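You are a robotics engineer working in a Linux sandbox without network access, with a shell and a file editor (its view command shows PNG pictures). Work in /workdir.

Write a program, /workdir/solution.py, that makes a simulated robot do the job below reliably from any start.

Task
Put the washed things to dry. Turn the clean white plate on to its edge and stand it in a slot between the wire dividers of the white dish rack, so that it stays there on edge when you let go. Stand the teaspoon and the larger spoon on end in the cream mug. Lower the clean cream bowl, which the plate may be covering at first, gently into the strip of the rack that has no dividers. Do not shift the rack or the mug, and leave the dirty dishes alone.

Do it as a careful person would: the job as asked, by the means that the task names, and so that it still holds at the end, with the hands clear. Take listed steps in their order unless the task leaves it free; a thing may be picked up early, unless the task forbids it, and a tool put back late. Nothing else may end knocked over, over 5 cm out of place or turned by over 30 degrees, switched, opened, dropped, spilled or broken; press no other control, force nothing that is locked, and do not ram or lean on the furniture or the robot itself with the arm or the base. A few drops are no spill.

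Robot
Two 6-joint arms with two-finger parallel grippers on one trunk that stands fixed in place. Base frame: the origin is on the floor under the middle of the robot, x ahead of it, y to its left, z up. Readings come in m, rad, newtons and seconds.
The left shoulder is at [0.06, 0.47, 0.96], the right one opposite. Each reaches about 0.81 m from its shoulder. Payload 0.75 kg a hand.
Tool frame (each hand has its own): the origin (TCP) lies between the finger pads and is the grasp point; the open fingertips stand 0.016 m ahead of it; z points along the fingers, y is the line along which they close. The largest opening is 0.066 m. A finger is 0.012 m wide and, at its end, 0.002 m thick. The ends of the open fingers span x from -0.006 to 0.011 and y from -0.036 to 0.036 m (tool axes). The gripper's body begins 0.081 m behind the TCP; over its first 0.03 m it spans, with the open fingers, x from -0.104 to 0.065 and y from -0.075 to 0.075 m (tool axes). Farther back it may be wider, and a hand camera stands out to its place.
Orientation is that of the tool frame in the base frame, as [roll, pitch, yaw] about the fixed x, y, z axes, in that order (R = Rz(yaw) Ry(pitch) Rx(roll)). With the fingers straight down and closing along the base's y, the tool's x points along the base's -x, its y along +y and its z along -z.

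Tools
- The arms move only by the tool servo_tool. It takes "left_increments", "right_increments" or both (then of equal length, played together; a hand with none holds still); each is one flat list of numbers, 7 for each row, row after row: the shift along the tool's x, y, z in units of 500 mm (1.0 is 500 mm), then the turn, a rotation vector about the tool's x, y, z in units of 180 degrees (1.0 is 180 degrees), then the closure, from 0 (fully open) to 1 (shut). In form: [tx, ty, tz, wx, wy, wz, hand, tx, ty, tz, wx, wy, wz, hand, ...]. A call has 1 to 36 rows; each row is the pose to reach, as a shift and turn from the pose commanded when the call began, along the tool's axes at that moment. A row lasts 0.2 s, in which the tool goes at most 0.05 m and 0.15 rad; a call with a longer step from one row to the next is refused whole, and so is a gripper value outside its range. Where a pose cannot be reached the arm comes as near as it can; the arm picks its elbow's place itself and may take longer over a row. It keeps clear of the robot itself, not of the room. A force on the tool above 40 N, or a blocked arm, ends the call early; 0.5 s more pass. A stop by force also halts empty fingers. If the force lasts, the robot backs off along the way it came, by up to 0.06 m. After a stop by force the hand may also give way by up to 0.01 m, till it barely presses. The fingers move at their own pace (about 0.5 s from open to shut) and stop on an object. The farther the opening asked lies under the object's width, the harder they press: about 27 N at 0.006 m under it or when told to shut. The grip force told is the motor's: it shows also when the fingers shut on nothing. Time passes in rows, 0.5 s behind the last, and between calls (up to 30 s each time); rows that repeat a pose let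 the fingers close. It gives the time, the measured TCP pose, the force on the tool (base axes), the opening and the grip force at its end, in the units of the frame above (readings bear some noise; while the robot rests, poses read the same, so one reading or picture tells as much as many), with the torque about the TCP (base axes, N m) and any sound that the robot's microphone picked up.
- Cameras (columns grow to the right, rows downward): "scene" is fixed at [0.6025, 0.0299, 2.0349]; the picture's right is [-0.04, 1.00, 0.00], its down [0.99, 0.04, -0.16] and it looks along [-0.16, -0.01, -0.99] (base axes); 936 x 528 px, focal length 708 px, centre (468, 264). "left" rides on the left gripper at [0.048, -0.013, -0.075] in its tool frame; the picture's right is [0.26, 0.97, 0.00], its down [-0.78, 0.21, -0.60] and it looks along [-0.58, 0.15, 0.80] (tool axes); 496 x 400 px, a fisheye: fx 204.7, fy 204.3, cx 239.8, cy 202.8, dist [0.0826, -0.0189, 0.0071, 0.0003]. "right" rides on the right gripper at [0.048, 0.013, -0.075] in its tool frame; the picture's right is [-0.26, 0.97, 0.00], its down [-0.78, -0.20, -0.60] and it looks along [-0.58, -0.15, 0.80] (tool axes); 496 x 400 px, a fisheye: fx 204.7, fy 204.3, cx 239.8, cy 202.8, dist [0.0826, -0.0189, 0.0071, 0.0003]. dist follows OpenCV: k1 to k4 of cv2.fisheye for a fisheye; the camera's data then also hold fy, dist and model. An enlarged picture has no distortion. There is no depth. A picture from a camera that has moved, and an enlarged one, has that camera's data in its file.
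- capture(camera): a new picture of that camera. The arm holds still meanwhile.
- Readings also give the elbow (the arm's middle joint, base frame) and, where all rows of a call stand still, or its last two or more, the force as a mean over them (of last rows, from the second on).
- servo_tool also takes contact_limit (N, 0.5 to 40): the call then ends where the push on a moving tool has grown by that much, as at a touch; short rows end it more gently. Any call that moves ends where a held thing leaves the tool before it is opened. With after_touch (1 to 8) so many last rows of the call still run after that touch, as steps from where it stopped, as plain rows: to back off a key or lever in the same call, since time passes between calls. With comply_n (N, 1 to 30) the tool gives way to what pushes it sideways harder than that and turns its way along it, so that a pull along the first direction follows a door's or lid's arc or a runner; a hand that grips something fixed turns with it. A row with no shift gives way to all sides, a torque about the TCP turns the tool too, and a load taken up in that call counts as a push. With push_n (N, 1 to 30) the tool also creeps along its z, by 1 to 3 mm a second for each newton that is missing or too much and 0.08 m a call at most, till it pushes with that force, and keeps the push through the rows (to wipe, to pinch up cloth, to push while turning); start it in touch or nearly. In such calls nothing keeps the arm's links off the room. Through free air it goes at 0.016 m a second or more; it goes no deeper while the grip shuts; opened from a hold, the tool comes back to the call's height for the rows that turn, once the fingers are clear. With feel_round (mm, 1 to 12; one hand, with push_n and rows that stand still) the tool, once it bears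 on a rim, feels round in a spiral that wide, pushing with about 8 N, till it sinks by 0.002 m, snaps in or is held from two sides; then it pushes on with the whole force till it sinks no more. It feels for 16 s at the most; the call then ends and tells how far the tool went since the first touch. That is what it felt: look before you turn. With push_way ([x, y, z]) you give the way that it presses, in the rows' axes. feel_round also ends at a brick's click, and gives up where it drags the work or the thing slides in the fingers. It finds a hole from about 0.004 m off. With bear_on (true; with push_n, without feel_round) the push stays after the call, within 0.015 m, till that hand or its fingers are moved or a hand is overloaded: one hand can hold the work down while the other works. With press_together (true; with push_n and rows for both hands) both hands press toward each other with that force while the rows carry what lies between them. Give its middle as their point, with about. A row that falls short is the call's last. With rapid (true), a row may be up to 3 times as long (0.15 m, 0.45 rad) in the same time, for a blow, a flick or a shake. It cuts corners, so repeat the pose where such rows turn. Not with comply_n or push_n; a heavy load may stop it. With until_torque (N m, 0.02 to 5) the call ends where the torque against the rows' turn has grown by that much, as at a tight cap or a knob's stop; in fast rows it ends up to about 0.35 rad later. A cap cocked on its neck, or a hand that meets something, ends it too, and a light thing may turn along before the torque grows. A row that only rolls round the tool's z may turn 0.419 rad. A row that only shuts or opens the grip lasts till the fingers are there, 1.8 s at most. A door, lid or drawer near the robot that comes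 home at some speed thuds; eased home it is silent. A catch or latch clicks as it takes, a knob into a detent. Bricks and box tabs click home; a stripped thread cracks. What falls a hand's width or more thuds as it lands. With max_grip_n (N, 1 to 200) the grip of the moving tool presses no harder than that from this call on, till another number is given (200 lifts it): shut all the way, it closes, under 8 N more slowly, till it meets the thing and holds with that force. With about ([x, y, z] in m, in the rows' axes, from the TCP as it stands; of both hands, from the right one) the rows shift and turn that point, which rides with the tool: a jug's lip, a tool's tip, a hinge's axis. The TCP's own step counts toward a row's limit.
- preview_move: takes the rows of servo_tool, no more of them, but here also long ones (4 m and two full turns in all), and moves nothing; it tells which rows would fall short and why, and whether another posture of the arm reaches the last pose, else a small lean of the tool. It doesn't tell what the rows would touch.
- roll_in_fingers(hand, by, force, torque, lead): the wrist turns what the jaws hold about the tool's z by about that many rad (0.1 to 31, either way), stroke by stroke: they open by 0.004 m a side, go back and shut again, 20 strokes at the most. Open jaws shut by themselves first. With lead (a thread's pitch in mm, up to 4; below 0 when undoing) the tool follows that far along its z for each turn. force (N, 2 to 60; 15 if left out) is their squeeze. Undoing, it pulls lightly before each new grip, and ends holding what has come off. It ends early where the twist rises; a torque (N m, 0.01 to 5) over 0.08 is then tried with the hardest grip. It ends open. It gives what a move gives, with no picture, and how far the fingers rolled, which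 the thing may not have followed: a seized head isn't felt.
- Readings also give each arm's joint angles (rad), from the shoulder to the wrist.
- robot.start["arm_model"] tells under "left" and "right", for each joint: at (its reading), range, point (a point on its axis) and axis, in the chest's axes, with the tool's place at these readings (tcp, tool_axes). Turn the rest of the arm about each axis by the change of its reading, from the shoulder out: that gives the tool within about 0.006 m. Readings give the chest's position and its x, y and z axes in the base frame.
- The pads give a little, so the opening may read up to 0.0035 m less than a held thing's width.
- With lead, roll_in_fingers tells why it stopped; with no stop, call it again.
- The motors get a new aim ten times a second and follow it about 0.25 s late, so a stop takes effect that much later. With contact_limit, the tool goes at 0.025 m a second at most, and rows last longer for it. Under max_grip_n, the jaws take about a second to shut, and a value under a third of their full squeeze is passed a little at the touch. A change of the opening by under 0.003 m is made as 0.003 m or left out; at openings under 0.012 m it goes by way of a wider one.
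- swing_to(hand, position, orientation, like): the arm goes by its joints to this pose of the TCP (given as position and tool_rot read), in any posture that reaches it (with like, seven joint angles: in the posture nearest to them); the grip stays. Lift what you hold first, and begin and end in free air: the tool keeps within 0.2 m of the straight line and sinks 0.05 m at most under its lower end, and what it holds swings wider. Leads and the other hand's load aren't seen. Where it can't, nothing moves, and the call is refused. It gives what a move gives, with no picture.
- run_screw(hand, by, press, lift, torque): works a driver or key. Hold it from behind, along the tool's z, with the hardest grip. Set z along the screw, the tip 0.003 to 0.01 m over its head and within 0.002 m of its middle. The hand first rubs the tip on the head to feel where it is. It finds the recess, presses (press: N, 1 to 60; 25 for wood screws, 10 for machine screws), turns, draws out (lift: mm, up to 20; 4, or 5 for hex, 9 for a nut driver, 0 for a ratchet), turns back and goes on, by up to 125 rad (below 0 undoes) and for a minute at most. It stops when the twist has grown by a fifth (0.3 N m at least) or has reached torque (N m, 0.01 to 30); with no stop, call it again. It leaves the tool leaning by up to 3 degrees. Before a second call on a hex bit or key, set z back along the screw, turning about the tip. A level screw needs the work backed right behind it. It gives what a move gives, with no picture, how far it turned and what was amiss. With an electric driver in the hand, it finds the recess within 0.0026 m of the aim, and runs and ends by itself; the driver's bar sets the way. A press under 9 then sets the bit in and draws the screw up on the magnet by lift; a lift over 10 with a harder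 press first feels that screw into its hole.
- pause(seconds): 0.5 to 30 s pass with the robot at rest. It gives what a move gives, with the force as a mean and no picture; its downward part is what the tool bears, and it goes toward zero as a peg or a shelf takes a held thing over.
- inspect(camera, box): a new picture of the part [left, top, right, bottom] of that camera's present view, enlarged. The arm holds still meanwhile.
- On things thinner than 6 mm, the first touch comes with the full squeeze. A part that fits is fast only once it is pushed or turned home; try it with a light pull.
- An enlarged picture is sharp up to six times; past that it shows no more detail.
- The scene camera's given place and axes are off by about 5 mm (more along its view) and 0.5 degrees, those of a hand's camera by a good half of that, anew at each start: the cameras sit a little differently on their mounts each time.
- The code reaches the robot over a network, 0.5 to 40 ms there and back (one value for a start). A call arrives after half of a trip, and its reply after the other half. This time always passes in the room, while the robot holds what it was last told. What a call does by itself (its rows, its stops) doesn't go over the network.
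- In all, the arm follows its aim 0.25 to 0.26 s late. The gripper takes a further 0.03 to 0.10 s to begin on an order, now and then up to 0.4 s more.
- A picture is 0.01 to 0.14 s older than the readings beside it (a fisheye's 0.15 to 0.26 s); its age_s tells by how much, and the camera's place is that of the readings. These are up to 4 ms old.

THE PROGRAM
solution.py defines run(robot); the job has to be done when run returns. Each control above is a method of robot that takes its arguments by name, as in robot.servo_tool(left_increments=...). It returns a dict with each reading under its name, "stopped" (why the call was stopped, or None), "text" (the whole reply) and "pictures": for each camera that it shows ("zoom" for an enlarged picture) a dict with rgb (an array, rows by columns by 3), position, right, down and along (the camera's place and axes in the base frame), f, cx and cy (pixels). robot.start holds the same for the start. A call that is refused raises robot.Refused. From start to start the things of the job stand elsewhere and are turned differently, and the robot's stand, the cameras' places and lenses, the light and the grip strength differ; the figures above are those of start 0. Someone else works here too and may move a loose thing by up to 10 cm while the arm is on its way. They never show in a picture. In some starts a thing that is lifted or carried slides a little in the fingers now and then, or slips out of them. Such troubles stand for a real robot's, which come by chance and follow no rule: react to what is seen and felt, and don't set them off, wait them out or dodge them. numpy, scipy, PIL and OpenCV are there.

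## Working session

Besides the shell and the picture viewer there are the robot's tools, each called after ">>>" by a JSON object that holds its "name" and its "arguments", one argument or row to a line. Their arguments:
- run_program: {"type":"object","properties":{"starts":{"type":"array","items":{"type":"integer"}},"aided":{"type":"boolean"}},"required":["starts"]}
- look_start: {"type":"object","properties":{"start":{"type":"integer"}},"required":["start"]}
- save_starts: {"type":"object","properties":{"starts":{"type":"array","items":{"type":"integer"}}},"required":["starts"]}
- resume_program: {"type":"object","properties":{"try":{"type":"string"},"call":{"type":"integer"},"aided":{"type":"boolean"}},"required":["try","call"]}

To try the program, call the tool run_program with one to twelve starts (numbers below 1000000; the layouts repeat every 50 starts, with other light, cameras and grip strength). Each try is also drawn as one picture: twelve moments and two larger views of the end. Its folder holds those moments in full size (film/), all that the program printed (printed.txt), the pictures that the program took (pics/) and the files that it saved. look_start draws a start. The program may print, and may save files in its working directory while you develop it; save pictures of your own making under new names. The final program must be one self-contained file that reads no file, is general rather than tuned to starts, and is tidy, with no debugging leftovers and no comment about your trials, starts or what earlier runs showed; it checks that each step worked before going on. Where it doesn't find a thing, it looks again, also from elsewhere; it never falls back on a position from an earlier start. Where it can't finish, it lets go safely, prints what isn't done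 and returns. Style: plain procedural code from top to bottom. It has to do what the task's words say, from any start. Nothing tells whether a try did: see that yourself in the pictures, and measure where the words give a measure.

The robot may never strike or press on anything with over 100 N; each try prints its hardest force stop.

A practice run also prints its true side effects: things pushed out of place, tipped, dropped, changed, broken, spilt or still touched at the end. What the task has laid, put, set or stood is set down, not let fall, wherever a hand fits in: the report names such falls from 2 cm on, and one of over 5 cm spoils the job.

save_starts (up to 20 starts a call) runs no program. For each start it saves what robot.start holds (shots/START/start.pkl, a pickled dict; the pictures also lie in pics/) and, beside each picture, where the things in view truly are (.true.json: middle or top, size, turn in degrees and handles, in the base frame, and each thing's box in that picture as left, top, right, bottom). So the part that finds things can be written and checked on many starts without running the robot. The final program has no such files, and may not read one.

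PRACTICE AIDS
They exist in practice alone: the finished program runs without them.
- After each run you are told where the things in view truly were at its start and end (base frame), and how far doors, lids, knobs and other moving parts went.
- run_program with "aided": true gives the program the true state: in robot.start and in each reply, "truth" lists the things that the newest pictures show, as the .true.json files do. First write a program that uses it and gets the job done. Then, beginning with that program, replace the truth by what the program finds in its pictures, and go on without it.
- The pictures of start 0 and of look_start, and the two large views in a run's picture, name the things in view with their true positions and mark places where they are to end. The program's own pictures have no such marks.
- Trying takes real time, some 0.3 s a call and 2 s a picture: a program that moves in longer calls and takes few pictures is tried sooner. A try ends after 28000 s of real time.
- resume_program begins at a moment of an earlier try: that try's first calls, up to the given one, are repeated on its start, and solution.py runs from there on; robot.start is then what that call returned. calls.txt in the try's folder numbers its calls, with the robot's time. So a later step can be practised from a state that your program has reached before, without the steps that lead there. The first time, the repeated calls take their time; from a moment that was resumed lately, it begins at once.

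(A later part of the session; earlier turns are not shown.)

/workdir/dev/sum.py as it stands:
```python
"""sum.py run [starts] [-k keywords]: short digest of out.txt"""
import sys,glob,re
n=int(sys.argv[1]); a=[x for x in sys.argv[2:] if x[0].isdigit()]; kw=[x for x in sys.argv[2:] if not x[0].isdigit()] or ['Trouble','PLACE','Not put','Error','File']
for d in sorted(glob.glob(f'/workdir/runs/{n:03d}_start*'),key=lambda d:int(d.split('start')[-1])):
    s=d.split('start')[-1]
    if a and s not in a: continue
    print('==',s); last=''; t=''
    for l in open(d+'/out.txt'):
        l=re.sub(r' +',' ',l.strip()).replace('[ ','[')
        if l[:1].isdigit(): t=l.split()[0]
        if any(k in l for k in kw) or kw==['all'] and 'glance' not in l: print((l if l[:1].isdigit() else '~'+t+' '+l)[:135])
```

>>> {"name": "run_program", "arguments": {
  "starts": [28,29,30,31,32,33],
  "aided": true
}}

```text
start 28: the program ran to its end; ended at 658 s after 491 calls; force stops 0; side effects: none; picture: runs/028_start28/film.png
truly, at the start (base frame, m): side plate middle [0.51, 0.38, 0.972], turned -90.0 degrees; dish rack top [0.498, 0.04, 0.924], turned -90.0 degrees; teaspoon middle [0.355, -0.403, 0.907], turned 176.0 degrees; drying mug top [0.53, -0.3, 0.907], turned -90.0 degrees; spoon middle [0.359, -0.345, 0.909], turned -180.0 degrees; dish rack top [0.367, 0.0, 0.924], turned -90.0 degrees; spray bottle trigger middle [0.414, 0.661, 1.125], turned to -0.0 degrees (shut 0.0, open 20.0); spray bottle middle [0.45, 0.655, 1.035], turned -10.0 degrees; mug middle [0.53, -0.318, 0.947], turned -90.0 degrees; dishwasher program dial middle [0.313, -0.413, 0.782], turned to 0.0 degrees (shut 0.0, open 240.0); kitchen scale tare button middle [0.349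, 0.765, 0.919], slid to -0.0 (shut 0.0, open 0.002); dish cloth middle [0.44, -0.747, 0.904], its own corners [[0.303, -0.63, 0.903], [0.317, -0.881, 0.904], [0.576, -0.867, 0.905], [0.559, -0.611, 0.903]], 100% lying open; kitchen scale middle [0.435, 0.82, 0.909], turned -90.0 degrees
truly, at the end (base frame, m): side plate middle [0.505, 0.116, 1.02], turned -4.0 degrees; dish rack top [0.498, 0.039, 0.924], turned -90.0 degrees; teaspoon middle [0.536, -0.28, 0.97], turned -107.0 degrees; drying mug top [0.53, -0.3, 0.907], turned -90.0 degrees; spoon middle [0.514, -0.278, 0.983], turned -65.0 degrees; cereal bowl middle [0.372, -0.054, 0.958], turned 179.0 degrees; dish rack top [0.366, -0.001, 0.924], turned -90.0 degrees; spray bottle middle [0.45, 0.655, 1.035], turned -10.0 degrees; mug middle [0.53, -0.318, 0.947], turned -90.0 degrees; front ring knob middle [0.663, -0.359, 0.913], turned to 0.0 degrees (shut 0.0, open 270.0)
truly, parts that move: spray bottle trigger turns from 0 (shut) to 20 (open) degrees: -0 at the start, -0 to -0 on the way, -0 at the end; dishwasher program dial turns from 0 (shut) to 240 (open) degrees: 0 at the start, 0 to 0 on the way, 0 at the end; kitchen scale tare button slides from 0 (shut) to 2 (open) mm: -0 at the start, -0 to -0 on the way, -0 at the end; back ring knob turns from 0 (shut) to 270 (open) degrees: 0 at the start, 0 to 0 on the way, 0 at the end; front ring knob turns from 0 (shut) to 270 (open) degrees: 0 at the start, 0 to 0 on the way, 0 at the end; kettle switch turns from 0 (shut) to 14 (open) degrees: 0 at the start, 0 to 0 on the way, 0 at the end; top drawer slides from 0 (shut) to 475 (open) mm: 0 at the start, 0 to 0 on the way, 0 at the end; second drawer slides from 0 (shut) to 475 (open) mm: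 0 at the start, 0 to 0 on the way, 0 at the end

start 29: the program ran to its end; ended at 668 s after 493 calls; force stops 0; side effects: none; picture: runs/028_start29/film.png
truly, at the start (base frame, m): side plate middle [0.56, 0.38, 0.972], turned -90.0 degrees; dish rack top [0.548, 0.04, 0.924], turned -90.0 degrees; teaspoon middle [0.47, -0.32, 0.907], turned -180.0 degrees; drying mug top [0.609, -0.418, 0.907], turned -161.0 degrees; spoon middle [0.409, -0.345, 0.909], turned -180.0 degrees; cereal bowl middle [0.56, 0.38, 0.934], turned -90.0 degrees; dish rack top [0.417, 0.0, 0.924], turned -90.0 degrees; spray bottle trigger middle [0.464, 0.661, 1.125], turned to -0.0 degrees (shut 0.0, open 20.0); spray bottle middle [0.5, 0.655, 1.035], turned -10.0 degrees; mug middle [0.592, -0.424, 0.947], turned -161.0 degrees; dishwasher program dial middle [0.363, -0.413, 0.782], turned to 0.0 degrees (shut 0.0, open 240.0); kitchen scale tare button middle [0.399, 0.765, 0.919], slid to -0.0 (shut 0.0, open 0.002); dish cloth middle [0.49, -0.747, 0.904], its own corners [[0.353, -0.63, 0.903], [0.367, -0.881, 0.904], [0.626, -0.867, 0.905], [0.609, -0.611, 0.903]], 100% lying open
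truly, at the end (base frame, m): side plate middle [0.554, 0.145, 1.02], turned -8.0 degrees; dish rack top [0.548, 0.038, 0.924], turned -90.0 degrees; teaspoon middle [0.648, -0.389, 0.909], turned 143.0 degrees; drying mug top [0.609, -0.418, 0.907], turned -161.0 degrees; spoon middle [0.638, -0.42, 0.984], turned 169.0 degrees; cereal bowl middle [0.422, -0.023, 0.962], turned -177.0 degrees; dish rack top [0.417, -0.002, 0.924], turned -90.0 degrees; spray bottle trigger middle [0.464, 0.661, 1.125], turned to -0.0 degrees (shut 0.0, open 20.0); spray bottle middle [0.5, 0.655, 1.035], turned -10.0 degrees; mug middle [0.592, -0.424, 0.947], turned -161.0 degrees; front ring knob middle [0.713, -0.359, 0.913], turned to -0.0 degrees (shut 0.0, open 270.0)
truly, parts that move: spray bottle trigger turns from 0 (shut) to 20 (open) degrees: -0 at the start, -0 to -0 on the way, -0 at the end; dishwasher program dial turns from 0 (shut) to 240 (open) degrees: 0 at the start, 0 to 0 on the way, 0 at the end; kitchen scale tare button slides from 0 (shut) to 2 (open) mm: -0 at the start, -0 to -0 on the way, -0 at the end; front ring knob turns from 0 (shut) to 270 (open) degrees: 0 at the start, 0 to 0 on the way, -0 at the end; top drawer slides from 0 (shut) to 475 (open) mm: 0 at the start, 0 to 0 on the way, 0 at the end; kettle switch turns from 0 (shut) to 14 (open) degrees: 0 at the start, 0 to 0 on the way, 0 at the end; second drawer slides from 0 (shut) to 475 (open) mm: 0 at the start, 0 to 0 on the way, 0 at the end; back ring knob turns from 0 (shut) to 270 (open) degrees: 0 at the start, 0 to 0 on the way, 0 at the end

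start 30: the program ran to its end; ended at 884 s after 689 calls; force stops 0; side effects: none; picture: runs/028_start30/film.png
truly, at the start (base frame, m): side plate middle [0.51, 0.33, 0.972], turned -90.0 degrees; dish rack top [0.498, -0.01, 0.924], turned -90.0 degrees; teaspoon middle [0.463, -0.325, 0.907], turned -162.0 degrees; drying mug top [0.533, -0.448, 0.907], turned -74.0 degrees; spoon middle [0.359, -0.395, 0.909], turned -180.0 degrees; cereal bowl middle [0.51, 0.33, 0.934], turned -90.0 degrees; dish rack top [0.367, -0.05, 0.924], turned -90.0 degrees; spray bottle middle [0.45, 0.605, 1.035], turned -10.0 degrees; mug middle [0.538, -0.465, 0.947], turned -74.0 degrees; kitchen scale tare button middle [0.349, 0.715, 0.919], slid to -0.0 (shut 0.0, open 0.002); dishwasher program dial middle [0.313, -0.463, 0.782], turned to 0.0 degrees (shut 0.0, open 240.0); kitchen scale middle [0.435, 0.77, 0.909], turned -90.0 degrees; dish cloth middle [0.44, -0.797, 0.904], its own corners [[0.303, -0.68, 0.903], [0.317, -0.931, 0.904], [0.576, -0.917, 0.905], [0.559, -0.661, 0.903]], 100% lying open; front ring knob middle [0.663, -0.409, 0.913], turned to 0.0 degrees (shut 0.0, open 270.0)
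truly, at the end (base frame, m): side plate middle [0.496, 0.097, 1.02], turned -8.0 degrees; dish rack top [0.498, -0.01, 0.924], turned -90.0 degrees; teaspoon middle [0.548, -0.43, 0.971], turned -121.0 degrees; drying mug top [0.533, -0.448, 0.907], turned -74.0 degrees; spoon middle [0.559, -0.456, 0.983], turned 174.0 degrees; cereal bowl middle [0.372, -0.041, 0.958], turned -173.0 degrees; dish rack top [0.367, -0.05, 0.924], turned -90.0 degrees; spray bottle trigger middle [0.414, 0.611, 1.125], turned to -0.0 degrees (shut 0.0, open 20.0); mug middle [0.538, -0.465, 0.947], turned -74.0 degrees; spray bottle middle [0.45, 0.605, 1.035], turned -10.0 degrees; cooker hood high fan button middle [0.654, -0.514, 1.562], slid to -0.0 (shut 0.0, open 0.002); front ring knob middle [0.663, -0.409, 0.913], turned to 0.0 degrees (shut 0.0, open 270.0)
truly, parts that move: kitchen scale tare button slides from 0 (shut) to 2 (open) mm: -0 at the start, -0 to -0 on the way, -0 at the end; dishwasher program dial turns from 0 (shut) to 240 (open) degrees: 0 at the start, 0 to 0 on the way, 0 at the end; front ring knob turns from 0 (shut) to 270 (open) degrees: 0 at the start, 0 to 0 on the way, 0 at the end; dishwasher power button slides from 0 (shut) to 2 (open) mm: -0 at the start, -0 to -0 on the way, -0 at the end; spray bottle trigger turns from 0 (shut) to 20 (open) degrees: -0 at the start, -0 to -0 on the way, -0 at the end; back ring knob turns from 0 (shut) to 270 (open) degrees: 0 at the start, 0 to 0 on the way, 0 at the end; cooker hood high fan button slides from 0 (shut) to 2 (open) mm: -0 at the start, -0 to -0 on the way, -0 at the end; top drawer slides from 0 (shut) to 475 (open) mm: 0 at the start, 0 to 0 on the way, 0 at the end

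start 31: the program ran to its end; ended at 629 s after 482 calls; force stops 0; side effects: none; picture: runs/028_start31/film.png
truly, at the start (base frame, m): side plate middle [0.46, 0.43, 0.972], turned -90.0 degrees; dish rack top [0.448, 0.09, 0.924], turned -90.0 degrees; teaspoon middle [0.37, -0.27, 0.907], turned -180.0 degrees; drying mug top [0.513, -0.288, 0.907], turned -108.0 degrees; spoon middle [0.309, -0.295, 0.909], turned -180.0 degrees; dish rack top [0.317, 0.05, 0.924], turned -90.0 degrees; dish rack middle [0.4, 0.05, 0.963], turned -90.0 degrees; mug middle [0.507, -0.305, 0.947], turned -108.0 degrees; dish cloth middle [0.39, -0.697, 0.904], its own corners [[0.253, -0.58, 0.903], [0.267, -0.831, 0.904], [0.526, -0.817, 0.905], [0.509, -0.561, 0.903]], 100% lying open; front ring knob middle [0.613, -0.309, 0.913], turned to 0.0 degrees (shut 0.0, open 270.0)
truly, at the end (base frame, m): side plate middle [0.44, 0.164, 1.02], turned -7.0 degrees; dish rack top [0.448, 0.087, 0.924], turned -90.0 degrees; teaspoon middle [0.527, -0.301, 0.97], turned 163.0 degrees; drying mug top [0.512, -0.288, 0.907], turned -108.0 degrees; spoon middle [0.539, -0.284, 0.984], turned 173.0 degrees; cereal bowl middle [0.322, -0.073, 0.958], turned -147.0 degrees; dish rack top [0.317, 0.047, 0.924], turned -90.0 degrees; spray bottle trigger middle [0.364, 0.711, 1.125], turned to -0.0 degrees (shut 0.0, open 20.0); spray bottle middle [0.4, 0.705, 1.035], turned -10.0 degrees; mug middle [0.507, -0.305, 0.947], turned -108.0 degrees; front ring knob middle [0.613, -0.309, 0.913], turned to 0.0 degrees (shut 0.0, open 270.0)
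truly, parts that move: front ring knob turns from 0 (shut) to 270 (open) degrees: 0 at the start, 0 to 0 on the way, 0 at the end; dishwasher program dial turns from 0 (shut) to 240 (open) degrees: 0 at the start, 0 to 0 on the way, 0 at the end; spray bottle trigger turns from 0 (shut) to 20 (open) degrees: -0 at the start, -0 to -0 on the way, -0 at the end; back ring knob turns from 0 (shut) to 270 (open) degrees: 0 at the start, 0 to 0 on the way, 0 at the end; top drawer slides from 0 (shut) to 475 (open) mm: 0 at the start, 0 to 0 on the way, 0 at the end; kitchen scale tare button slides from 0 (shut) to 2 (open) mm: -0 at the start, -0 to -0 on the way, -0 at the end; second drawer slides from 0 (shut) to 475 (open) mm: 0 at the start, 0 to 0 on the way, 0 at the end; kettle switch turns from 0 (shut) to 14 (open) degrees: 0 at the start, 0 to 0 on the way, 0 at the end

start 32: the program ran to its end; ended at 660 s after 504 calls; force stops 0; side effects: none; picture: runs/028_start32/film.png
truly, at the start (base frame, m): side plate middle [0.46, 0.33, 0.972], turned -90.0 degrees; dish rack top [0.448, -0.01, 0.924], turned -90.0 degrees; teaspoon middle [0.345, -0.452, 0.907], turned 2.0 degrees; spoon middle [0.309, -0.395, 0.909], turned -180.0 degrees; cereal bowl middle [0.46, 0.33, 0.934], turned -90.0 degrees; dish rack top [0.317, -0.05, 0.924], turned -90.0 degrees; spray bottle middle [0.4, 0.605, 1.035], turned -10.0 degrees; mug middle [0.509, -0.347, 0.947], turned -102.0 degrees; kitchen scale tare button middle [0.299, 0.715, 0.919], slid to -0.0 (shut 0.0, open 0.002); dishwasher program dial middle [0.263, -0.463, 0.782], turned to 0.0 degrees (shut 0.0, open 240.0); dishwasher power button middle [0.272, -0.405, 0.776],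 slid to -0.0 (shut 0.0, open 0.002); kitchen scale middle [0.385, 0.77, 0.909], turned -90.0 degrees; front ring knob middle [0.613, -0.409, 0.913], turned to 0.0 degrees (shut 0.0, open 270.0); kettle switch middle [0.596, 0.668, 0.938], turned to 0.0 degrees (shut 0.0, open 14.0); dish cloth middle [0.39, -0.797, 0.904], its own corners [[0.253, -0.68, 0.903], [0.267, -0.931, 0.904], [0.526, -0.917, 0.905], [0.509, -0.661, 0.903]], 100% lying open; back ring knob middle [0.613, -0.289, 0.913], turned to 0.0 degrees (shut 0.0, open 270.0)
truly, at the end (base frame, m): side plate middle [0.455, 0.094, 1.02], turned -8.0 degrees; dish rack top [0.448, -0.013, 0.924], turned -90.0 degrees; teaspoon middle [0.53, -0.309, 0.973], turned -110.0 degrees; spoon middle [0.54, -0.335, 0.984], turned 176.0 degrees; cereal bowl middle [0.323, -0.077, 0.958], turned 178.0 degrees; dish rack top [0.317, -0.053, 0.924], turned -90.0 degrees; spray bottle trigger middle [0.364, 0.611, 1.125], turned to -0.0 degrees (shut 0.0, open 20.0); spray bottle middle [0.4, 0.605, 1.035], turned -10.0 degrees; mug middle [0.509, -0.347, 0.947], turned -102.0 degrees; front ring knob middle [0.613, -0.409, 0.913], turned to 0.0 degrees (shut 0.0, open 270.0); dishwasher program dial middle [0.263, -0.463, 0.782], turned to 0.0 degrees (shut 0.0, open 240.0)
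truly, parts that move: kitchen scale tare button slides from 0 (shut) to 2 (open) mm: -0 at the start, -0 to -0 on the way, -0 at the end; dishwasher program dial turns from 0 (shut) to 240 (open) degrees: 0 at the start, 0 to 0 on the way, 0 at the end; dishwasher power button slides from 0 (shut) to 2 (open) mm: -0 at the start, -0 to -0 on the way, -0 at the end; front ring knob turns from 0 (shut) to 270 (open) degrees: 0 at the start, 0 to 0 on the way, 0 at the end; kettle switch turns from 0 (shut) to 14 (open) degrees: 0 at the start, 0 to 0 on the way, 0 at the end; back ring knob turns from 0 (shut) to 270 (open) degrees: 0 at the start, 0 to 0 on the way, 0 at the end; spray bottle trigger turns from 0 (shut) to 20 (open) degrees: -0 at the start, -0 to -0 on the way, -0 at the end; top drawer slides from 0 (shut) to 475 (open) mm: 0 at the start, 0 to 0 on the way, 0 at the end

start 33: the program ran to its end; ended at 738 s after 575 calls; force stops 0; side effects: none; picture: runs/028_start33/film.png
truly, at the start (base frame, m): side plate middle [0.46, 0.33, 0.972], turned -90.0 degrees; dish rack top [0.448, -0.01, 0.924], turned -90.0 degrees; teaspoon middle [0.352, -0.321, 0.907], turned 175.0 degrees; drying mug top [0.5, -0.328, 0.907], turned -112.0 degrees; spoon middle [0.309, -0.395, 0.909], turned -180.0 degrees; cereal bowl middle [0.46, 0.33, 0.934], turned -90.0 degrees; dish rack top [0.317, -0.05, 0.924], turned -90.0 degrees; spray bottle trigger middle [0.364, 0.611, 1.125], turned to -0.0 degrees (shut 0.0, open 20.0); spray bottle middle [0.4, 0.605, 1.035], turned -10.0 degrees; mug middle [0.493, -0.345, 0.947], turned -112.0 degrees; kitchen scale tare button middle [0.299, 0.715, 0.919], slid to -0.0 (shut 0.0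, open 0.002); dishwasher program dial middle [0.263, -0.463, 0.782], turned to 0.0 degrees (shut 0.0, open 240.0); dishwasher power button middle [0.272, -0.405, 0.776], slid to -0.0 (shut 0.0, open 0.002); kitchen scale middle [0.385, 0.77, 0.909], turned -90.0 degrees; front ring knob middle [0.613, -0.409, 0.913], turned to 0.0 degrees (shut 0.0, open 270.0); kettle switch middle [0.596, 0.668, 0.938], turned to 0.0 degrees (shut 0.0, open 14.0)
truly, at the end (base frame, m): side plate middle [0.442, 0.092, 1.02], turned -8.0 degrees; dish rack top [0.439, -0.015, 0.924], turned -90.0 degrees; teaspoon middle [0.511, -0.315, 0.967], turned -80.0 degrees; drying mug top [0.5, -0.328, 0.907], turned -112.0 degrees; spoon middle [0.522, -0.344, 0.983], turned 140.0 degrees; cereal bowl middle [0.314, -0.083, 0.958], turned 179.0 degrees; dish rack top [0.308, -0.054, 0.924], turned -90.0 degrees; spray bottle trigger middle [0.364, 0.611, 1.125], turned to -0.0 degrees (shut 0.0, open 20.0); spray bottle middle [0.4, 0.605, 1.035], turned -10.0 degrees; mug middle [0.493, -0.345, 0.947], turned -112.0 degrees; front ring knob middle [0.613, -0.409, 0.913], turned to 0.0 degrees (shut 0.0, open 270.0); dishwasher program dial middle [0.263, -0.463, 0.782], turned to 0.0 degrees (shut 0.0, open 240.0)
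truly, parts that move: spray bottle trigger turns from 0 (shut) to 20 (open) degrees: -0 at the start, -0 to -0 on the way, -0 at the end; kitchen scale tare button slides from 0 (shut) to 2 (open) mm: -0 at the start, -0 to -0 on the way, -0 at the end; dishwasher program dial turns from 0 (shut) to 240 (open) degrees: 0 at the start, 0 to 0 on the way, 0 at the end; dishwasher power button slides from 0 (shut) to 2 (open) mm: -0 at the start, -0 to -0 on the way, -0 at the end; front ring knob turns from 0 (shut) to 270 (open) degrees: 0 at the start, 0 to 0 on the way, 0 at the end; kettle switch turns from 0 (shut) to 14 (open) degrees: 0 at the start, 0 to 0 on the way, 0 at the end; back ring knob turns from 0 (shut) to 270 (open) degrees: 0 at the start, 0 to 0 on the way, 0 at the end; top drawer slides from 0 (shut) to 475 (open) mm: 0 at the start, 0 to 0 on the way, 0 at the end
```

```bash
cd /workdir && python3 dev/sum.py 28 Trouble PLACE "Not put" aslarge grip Error File | cut -c1-100
```

```text
== 28
79 grip plate 0.43 [-0. 0. 2.] [0. 1. 1.] hand [-2. 4. 1.] err [2 3 -6]
131 IN PLACE plate 0.36 err [-1 3 -3] true [0.505, 0.116, 1.02] 81
215 grip teaspoon 0.43 [1. -0. 5.] [5. -1. 1.] hand [1. -1. 3.] err [2 2 -1]
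274 aslarge 0.11
274 IN PLACE teaspoon 0.38 err [4 5 3] true [0.531, -0.28, 0.97] 65
338 grip spoon 0.43 [5. -2. 4.] [-7. -0. 1.] hand [2. -2. -0.] err [2 2 -2]
398 NOT IN PLACE spoon 0.31 err [6 -8 16] true [0.514, -0.278, 0.983] 55
413 IN PLACE spoon 0.36 err [-4 -5 0] true [0.514, -0.278, 0.983] 55
480 grip bowl 0.54 [5. 2. -6.] [2. -2. 1.] hand [1. -3. -5.] err [-2 1 -3]
499 grip bowl 0.51 [0. -0. 4.] [-1. 1. 1.] hand [-2. -2. -1.] err [1 2 -1]
569 IN PLACE bowl 0.55 err [0 2 -3] true [0.372, -0.054, 0.958] 0
== 29
79 grip plate 0.47 [0. -0. 4.] [-0. -2. -0.] hand [1. 4. -1.] err [2 2 -3]
137 IN PLACE plate 0.37 err [1 9 -2] true [0.554, 0.145, 1.02] 81
~180 Trouble: the right arm stopped in row 1 (right hand): the held thing left the tool; the command
~220 Trouble: the teaspoon has been moved
~267 Trouble: the right arm stopped in row 13 (right hand): the held thing left the tool; the comman
292 aslarge 0.15
292 IN PLACE teaspoon 0.51 err [-59 -28 59] true [0.648, -0.389, 0.909] 18
350 grip spoon 0.41 [7. 0. 6.] [2. -4. -0.] hand [-3. -4. -4.] err [3 -4 -5]
417 IN PLACE spoon 0.61 err [0 2 1] true [0.638, -0.42, 0.984] 56
480 grip bowl 0.61 [2. 0. 4.] [6. -2. 0.] hand [3. -1. 2.] err [-1 0 -2]
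497 grip bowl 0.61 [-2. -0. -3.] [2. 2. -0.] hand [-0. -2. -3.] err [0 0 -2]
576 IN PLACE bowl 0.61 err [1 1 -2] true [0.422, -0.023, 0.962] 7
== 30
80 grip plate 0.43 [-0. -0. -2.] [-1. 1. -1.] hand [1. 1. 3.] err [1 0 0]
141 IN PLACE plate 0.37 err [0 4 -3] true [0.5, 0.097, 1.02] 81
~193 Trouble: the fingers did not get a good hold of the teaspoon
~219 Trouble: the teaspoon is not where it was
~274 Trouble: the fingers did not get a good hold of the teaspoon
452 grip teaspoon 0.32 [-1. -1. 1.] [-4. 1. -2.] hand [2. -0. -1.] err [7 -1 -4]
512 aslarge 0.18
512 IN PLACE teaspoon 0.50 err [-7 -8 0] true [0.542, -0.429, 0.971] 67
578 grip spoon 0.50 [2. 1. 3.] [0. 0. 0.] hand [-6. -0. -2.] err [2 1 -4]
643 IN PLACE spoon 0.65 err [4 2 0] true [0.559, -0.456, 0.983] 55
707 grip bowl 0.56 [2. 0. 3.] [6. 1. -0.] hand [-2. 1. 2.] err [0 0 0]
784 IN PLACE bowl 0.59 err [1 3 -4] true [0.372, -0.041, 0.958] 0
== 31
77 grip plate 0.34 [1. -0. 7.] [-0. -5. 0.] hand [-2. 4. -2.] err [11 3 -9]
132 IN PLACE plate 0.36 err [1 6 -2] true [0.44, 0.164, 1.02] 81
215 grip teaspoon 0.32 [-7. -1. -4.] [-3. -1. 1.] hand [2. -2. -7.] err [3 3 -8]
276 aslarge 0.16
276 IN PLACE teaspoon 0.51 err [3 -1 4] true [0.533, -0.296, 0.971] 69
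342 grip spoon 0.36 [6. 0. 1.] [7. -0. -1.] hand [-1. 0. -2.] err [5 0 -12]
406 IN PLACE spoon 0.68 err [4 -4 -2] true [0.539, -0.284, 0.984] 56
473 grip bowl 0.53 [4. -1. 6.] [-2. 0. 0.] hand [-6. 1. -10.] err [-1 -2 -10]
549 IN PLACE bowl 0.55 err [2 4 -3] true [0.322, -0.073, 0.958] 0
== 32
81 grip plate 0.45 [0. -0. -12.] [-1. -2. -0.] hand [5. 1. -3.] err [1 3 -3]
144 IN PLACE plate 0.38 err [1 3 -2] true [0.455, 0.094, 1.02] 81
221 grip teaspoon 0.42 [-1. -0. 3.] [2. -0. -0.] hand [0. -2. 0.] err [4 0 -4]
280 aslarge 0.22
280 IN PLACE teaspoon 0.45 err [6 4 1] true [0.521, -0.307, 0.972] 69
~289 Trouble: the spoon has been moved
366 grip spoon 0.44 [1. 1. 2.] [9. -4. -3.] hand [2. -8. -11.] err [3 -5 -8]
385 grip spoon 0.36 [3. -0. -4.] [-3. 1. 2.] hand [6. 4. 0.] err [3 0 -8]
449 IN PLACE spoon 0.69 err [4 6 0] true [0.54, -0.335, 0.984] 58
513 grip bowl 0.55 [-2. -1. 4.] [1. -1. 0.] hand [3. 1. 0.] err [2 1 1]
585 IN PLACE bowl 0.58 err [2 4 -3] true [0.323, -0.077, 0.958] 0
== 33
80 grip plate 0.45 [0. -0. -2.] [-0. -1. 0.] hand [5. 4. -0.] err [3 4 -5]
136 IN PLACE plate 0.40 err [-1 6 -3] true [0.452, 0.092, 1.02] 81
295 grip teaspoon 0.32 [-2. -3. -1.] [-15. 3. 0.] hand [-2. -0. 0.] err [2 2 2]
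354 aslarge 0.28
354 IN PLACE teaspoon 0.38 err [1 1 2] true [0.501, -0.309, 0.97] 65
422 grip spoon 0.42 [7. 1. 4.] [10. -1. -2.] hand [-0. -6. -2.] err [4 -4 -3]
441 grip spoon 0.38 [1. -0. -3.] [-3. -1. 0.] hand [-1. -0. -2.] err [-1 -2 -5]
506 IN PLACE spoon 0.62 err [6 3 -1] true [0.522, -0.344, 0.983] 55
572 grip bowl 0.56 [3. 2. -2.] [1. -1. -0.] hand [0. -4. -4.] err [1 -1 0]
650 IN PLACE bowl 0.56 err [1 2 -2] true [0.314, -0.083, 0.958] 0
```

```bash
cd /workdir && wc -l src/*.py && ls dev runs | head -200
```

```text
   90 src/0_shapes.py
  205 src/1_base.py
  151 src/2_plan.py
  141 src/2b_moves.py
  179 src/3_see.py
  276 src/4_find.py
  245 src/5_job.py
 1287 total
dev:
__pycache__
aided.py
build.py
cal.py
calls.py
diag.py
ed.py
err14.pkl
err22.pkl
err4.pkl
errexp.py
exp.py
gather.py
geo.py
hook.py
insert.py
kin.py
lg.py
logs.py
map0.pkl
mkset.py
mont.py
moved.py
poses6.pkl
rackfit.py
reg.py
scenes.pkl
set1.pkl
show.py
showlog.py
slips.py
sum.py
t_bowl.py
t_bowl2.py
t_clear.py
t_err.py
t_err2.py
t_find.py
t_force.py
t_glance.py
t_grip.py
t_grip2.py
t_grip3.py
t_grip4.py
t_grip5.py
t_hand.py
t_held.py
t_inplace.py
t_mount.py
t_mug.py
t_picks.py
t_plan.py
t_plate.py
t_plate2.py
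t_rack.py
t_rack2.py
t_rack3.py
t_route.py
t_side.py
t_sight.py
t_sight2.py
t_spoon.py
t_spoon2.py
t_spoon3.py
t_spoon4.py
t_spoon5.py
t_spoon6.py
t_stand.py
t_stand2.py
tips.py
top.py
torq.py
track.py
truth.py
v_grip.py
x_tilt.py

runs:
003_start0
004_start0
005_start0
006_start0
007_start0
008_start0
009_start0
010_start0
011_start11
011_start4
012_start1
012_start16
012_start25
012_start30
012_start37
012_start9
013_start4
014_start14
014_start22
014_start4
015_start4
016_start1
016_start130
016_start62
016_start73
016_start85
016_start9
017_start4
018_start1
018_start22
018_start4
018_start9
019_start1
019_start11
019_start22
019_start9
020_start0
020_start2
020_start51
020_start59
020_start61
020_start72
021_start61
022_start10
022_start111
022_start25
022_start3
022_start5
022_start6
022_start7
022_start8
023_start111
023_start12
023_start13
023_start5
023_start6
023_start64
024_start15
024_start18
024_start19
024_start20
024_start21
024_start66
024_start67
025_start15
025_start18
025_start23
025_start24
025_start26
025_start27
027_start23
028_start28
028_start29
028_start30
028_start31
028_start32
028_start33
```

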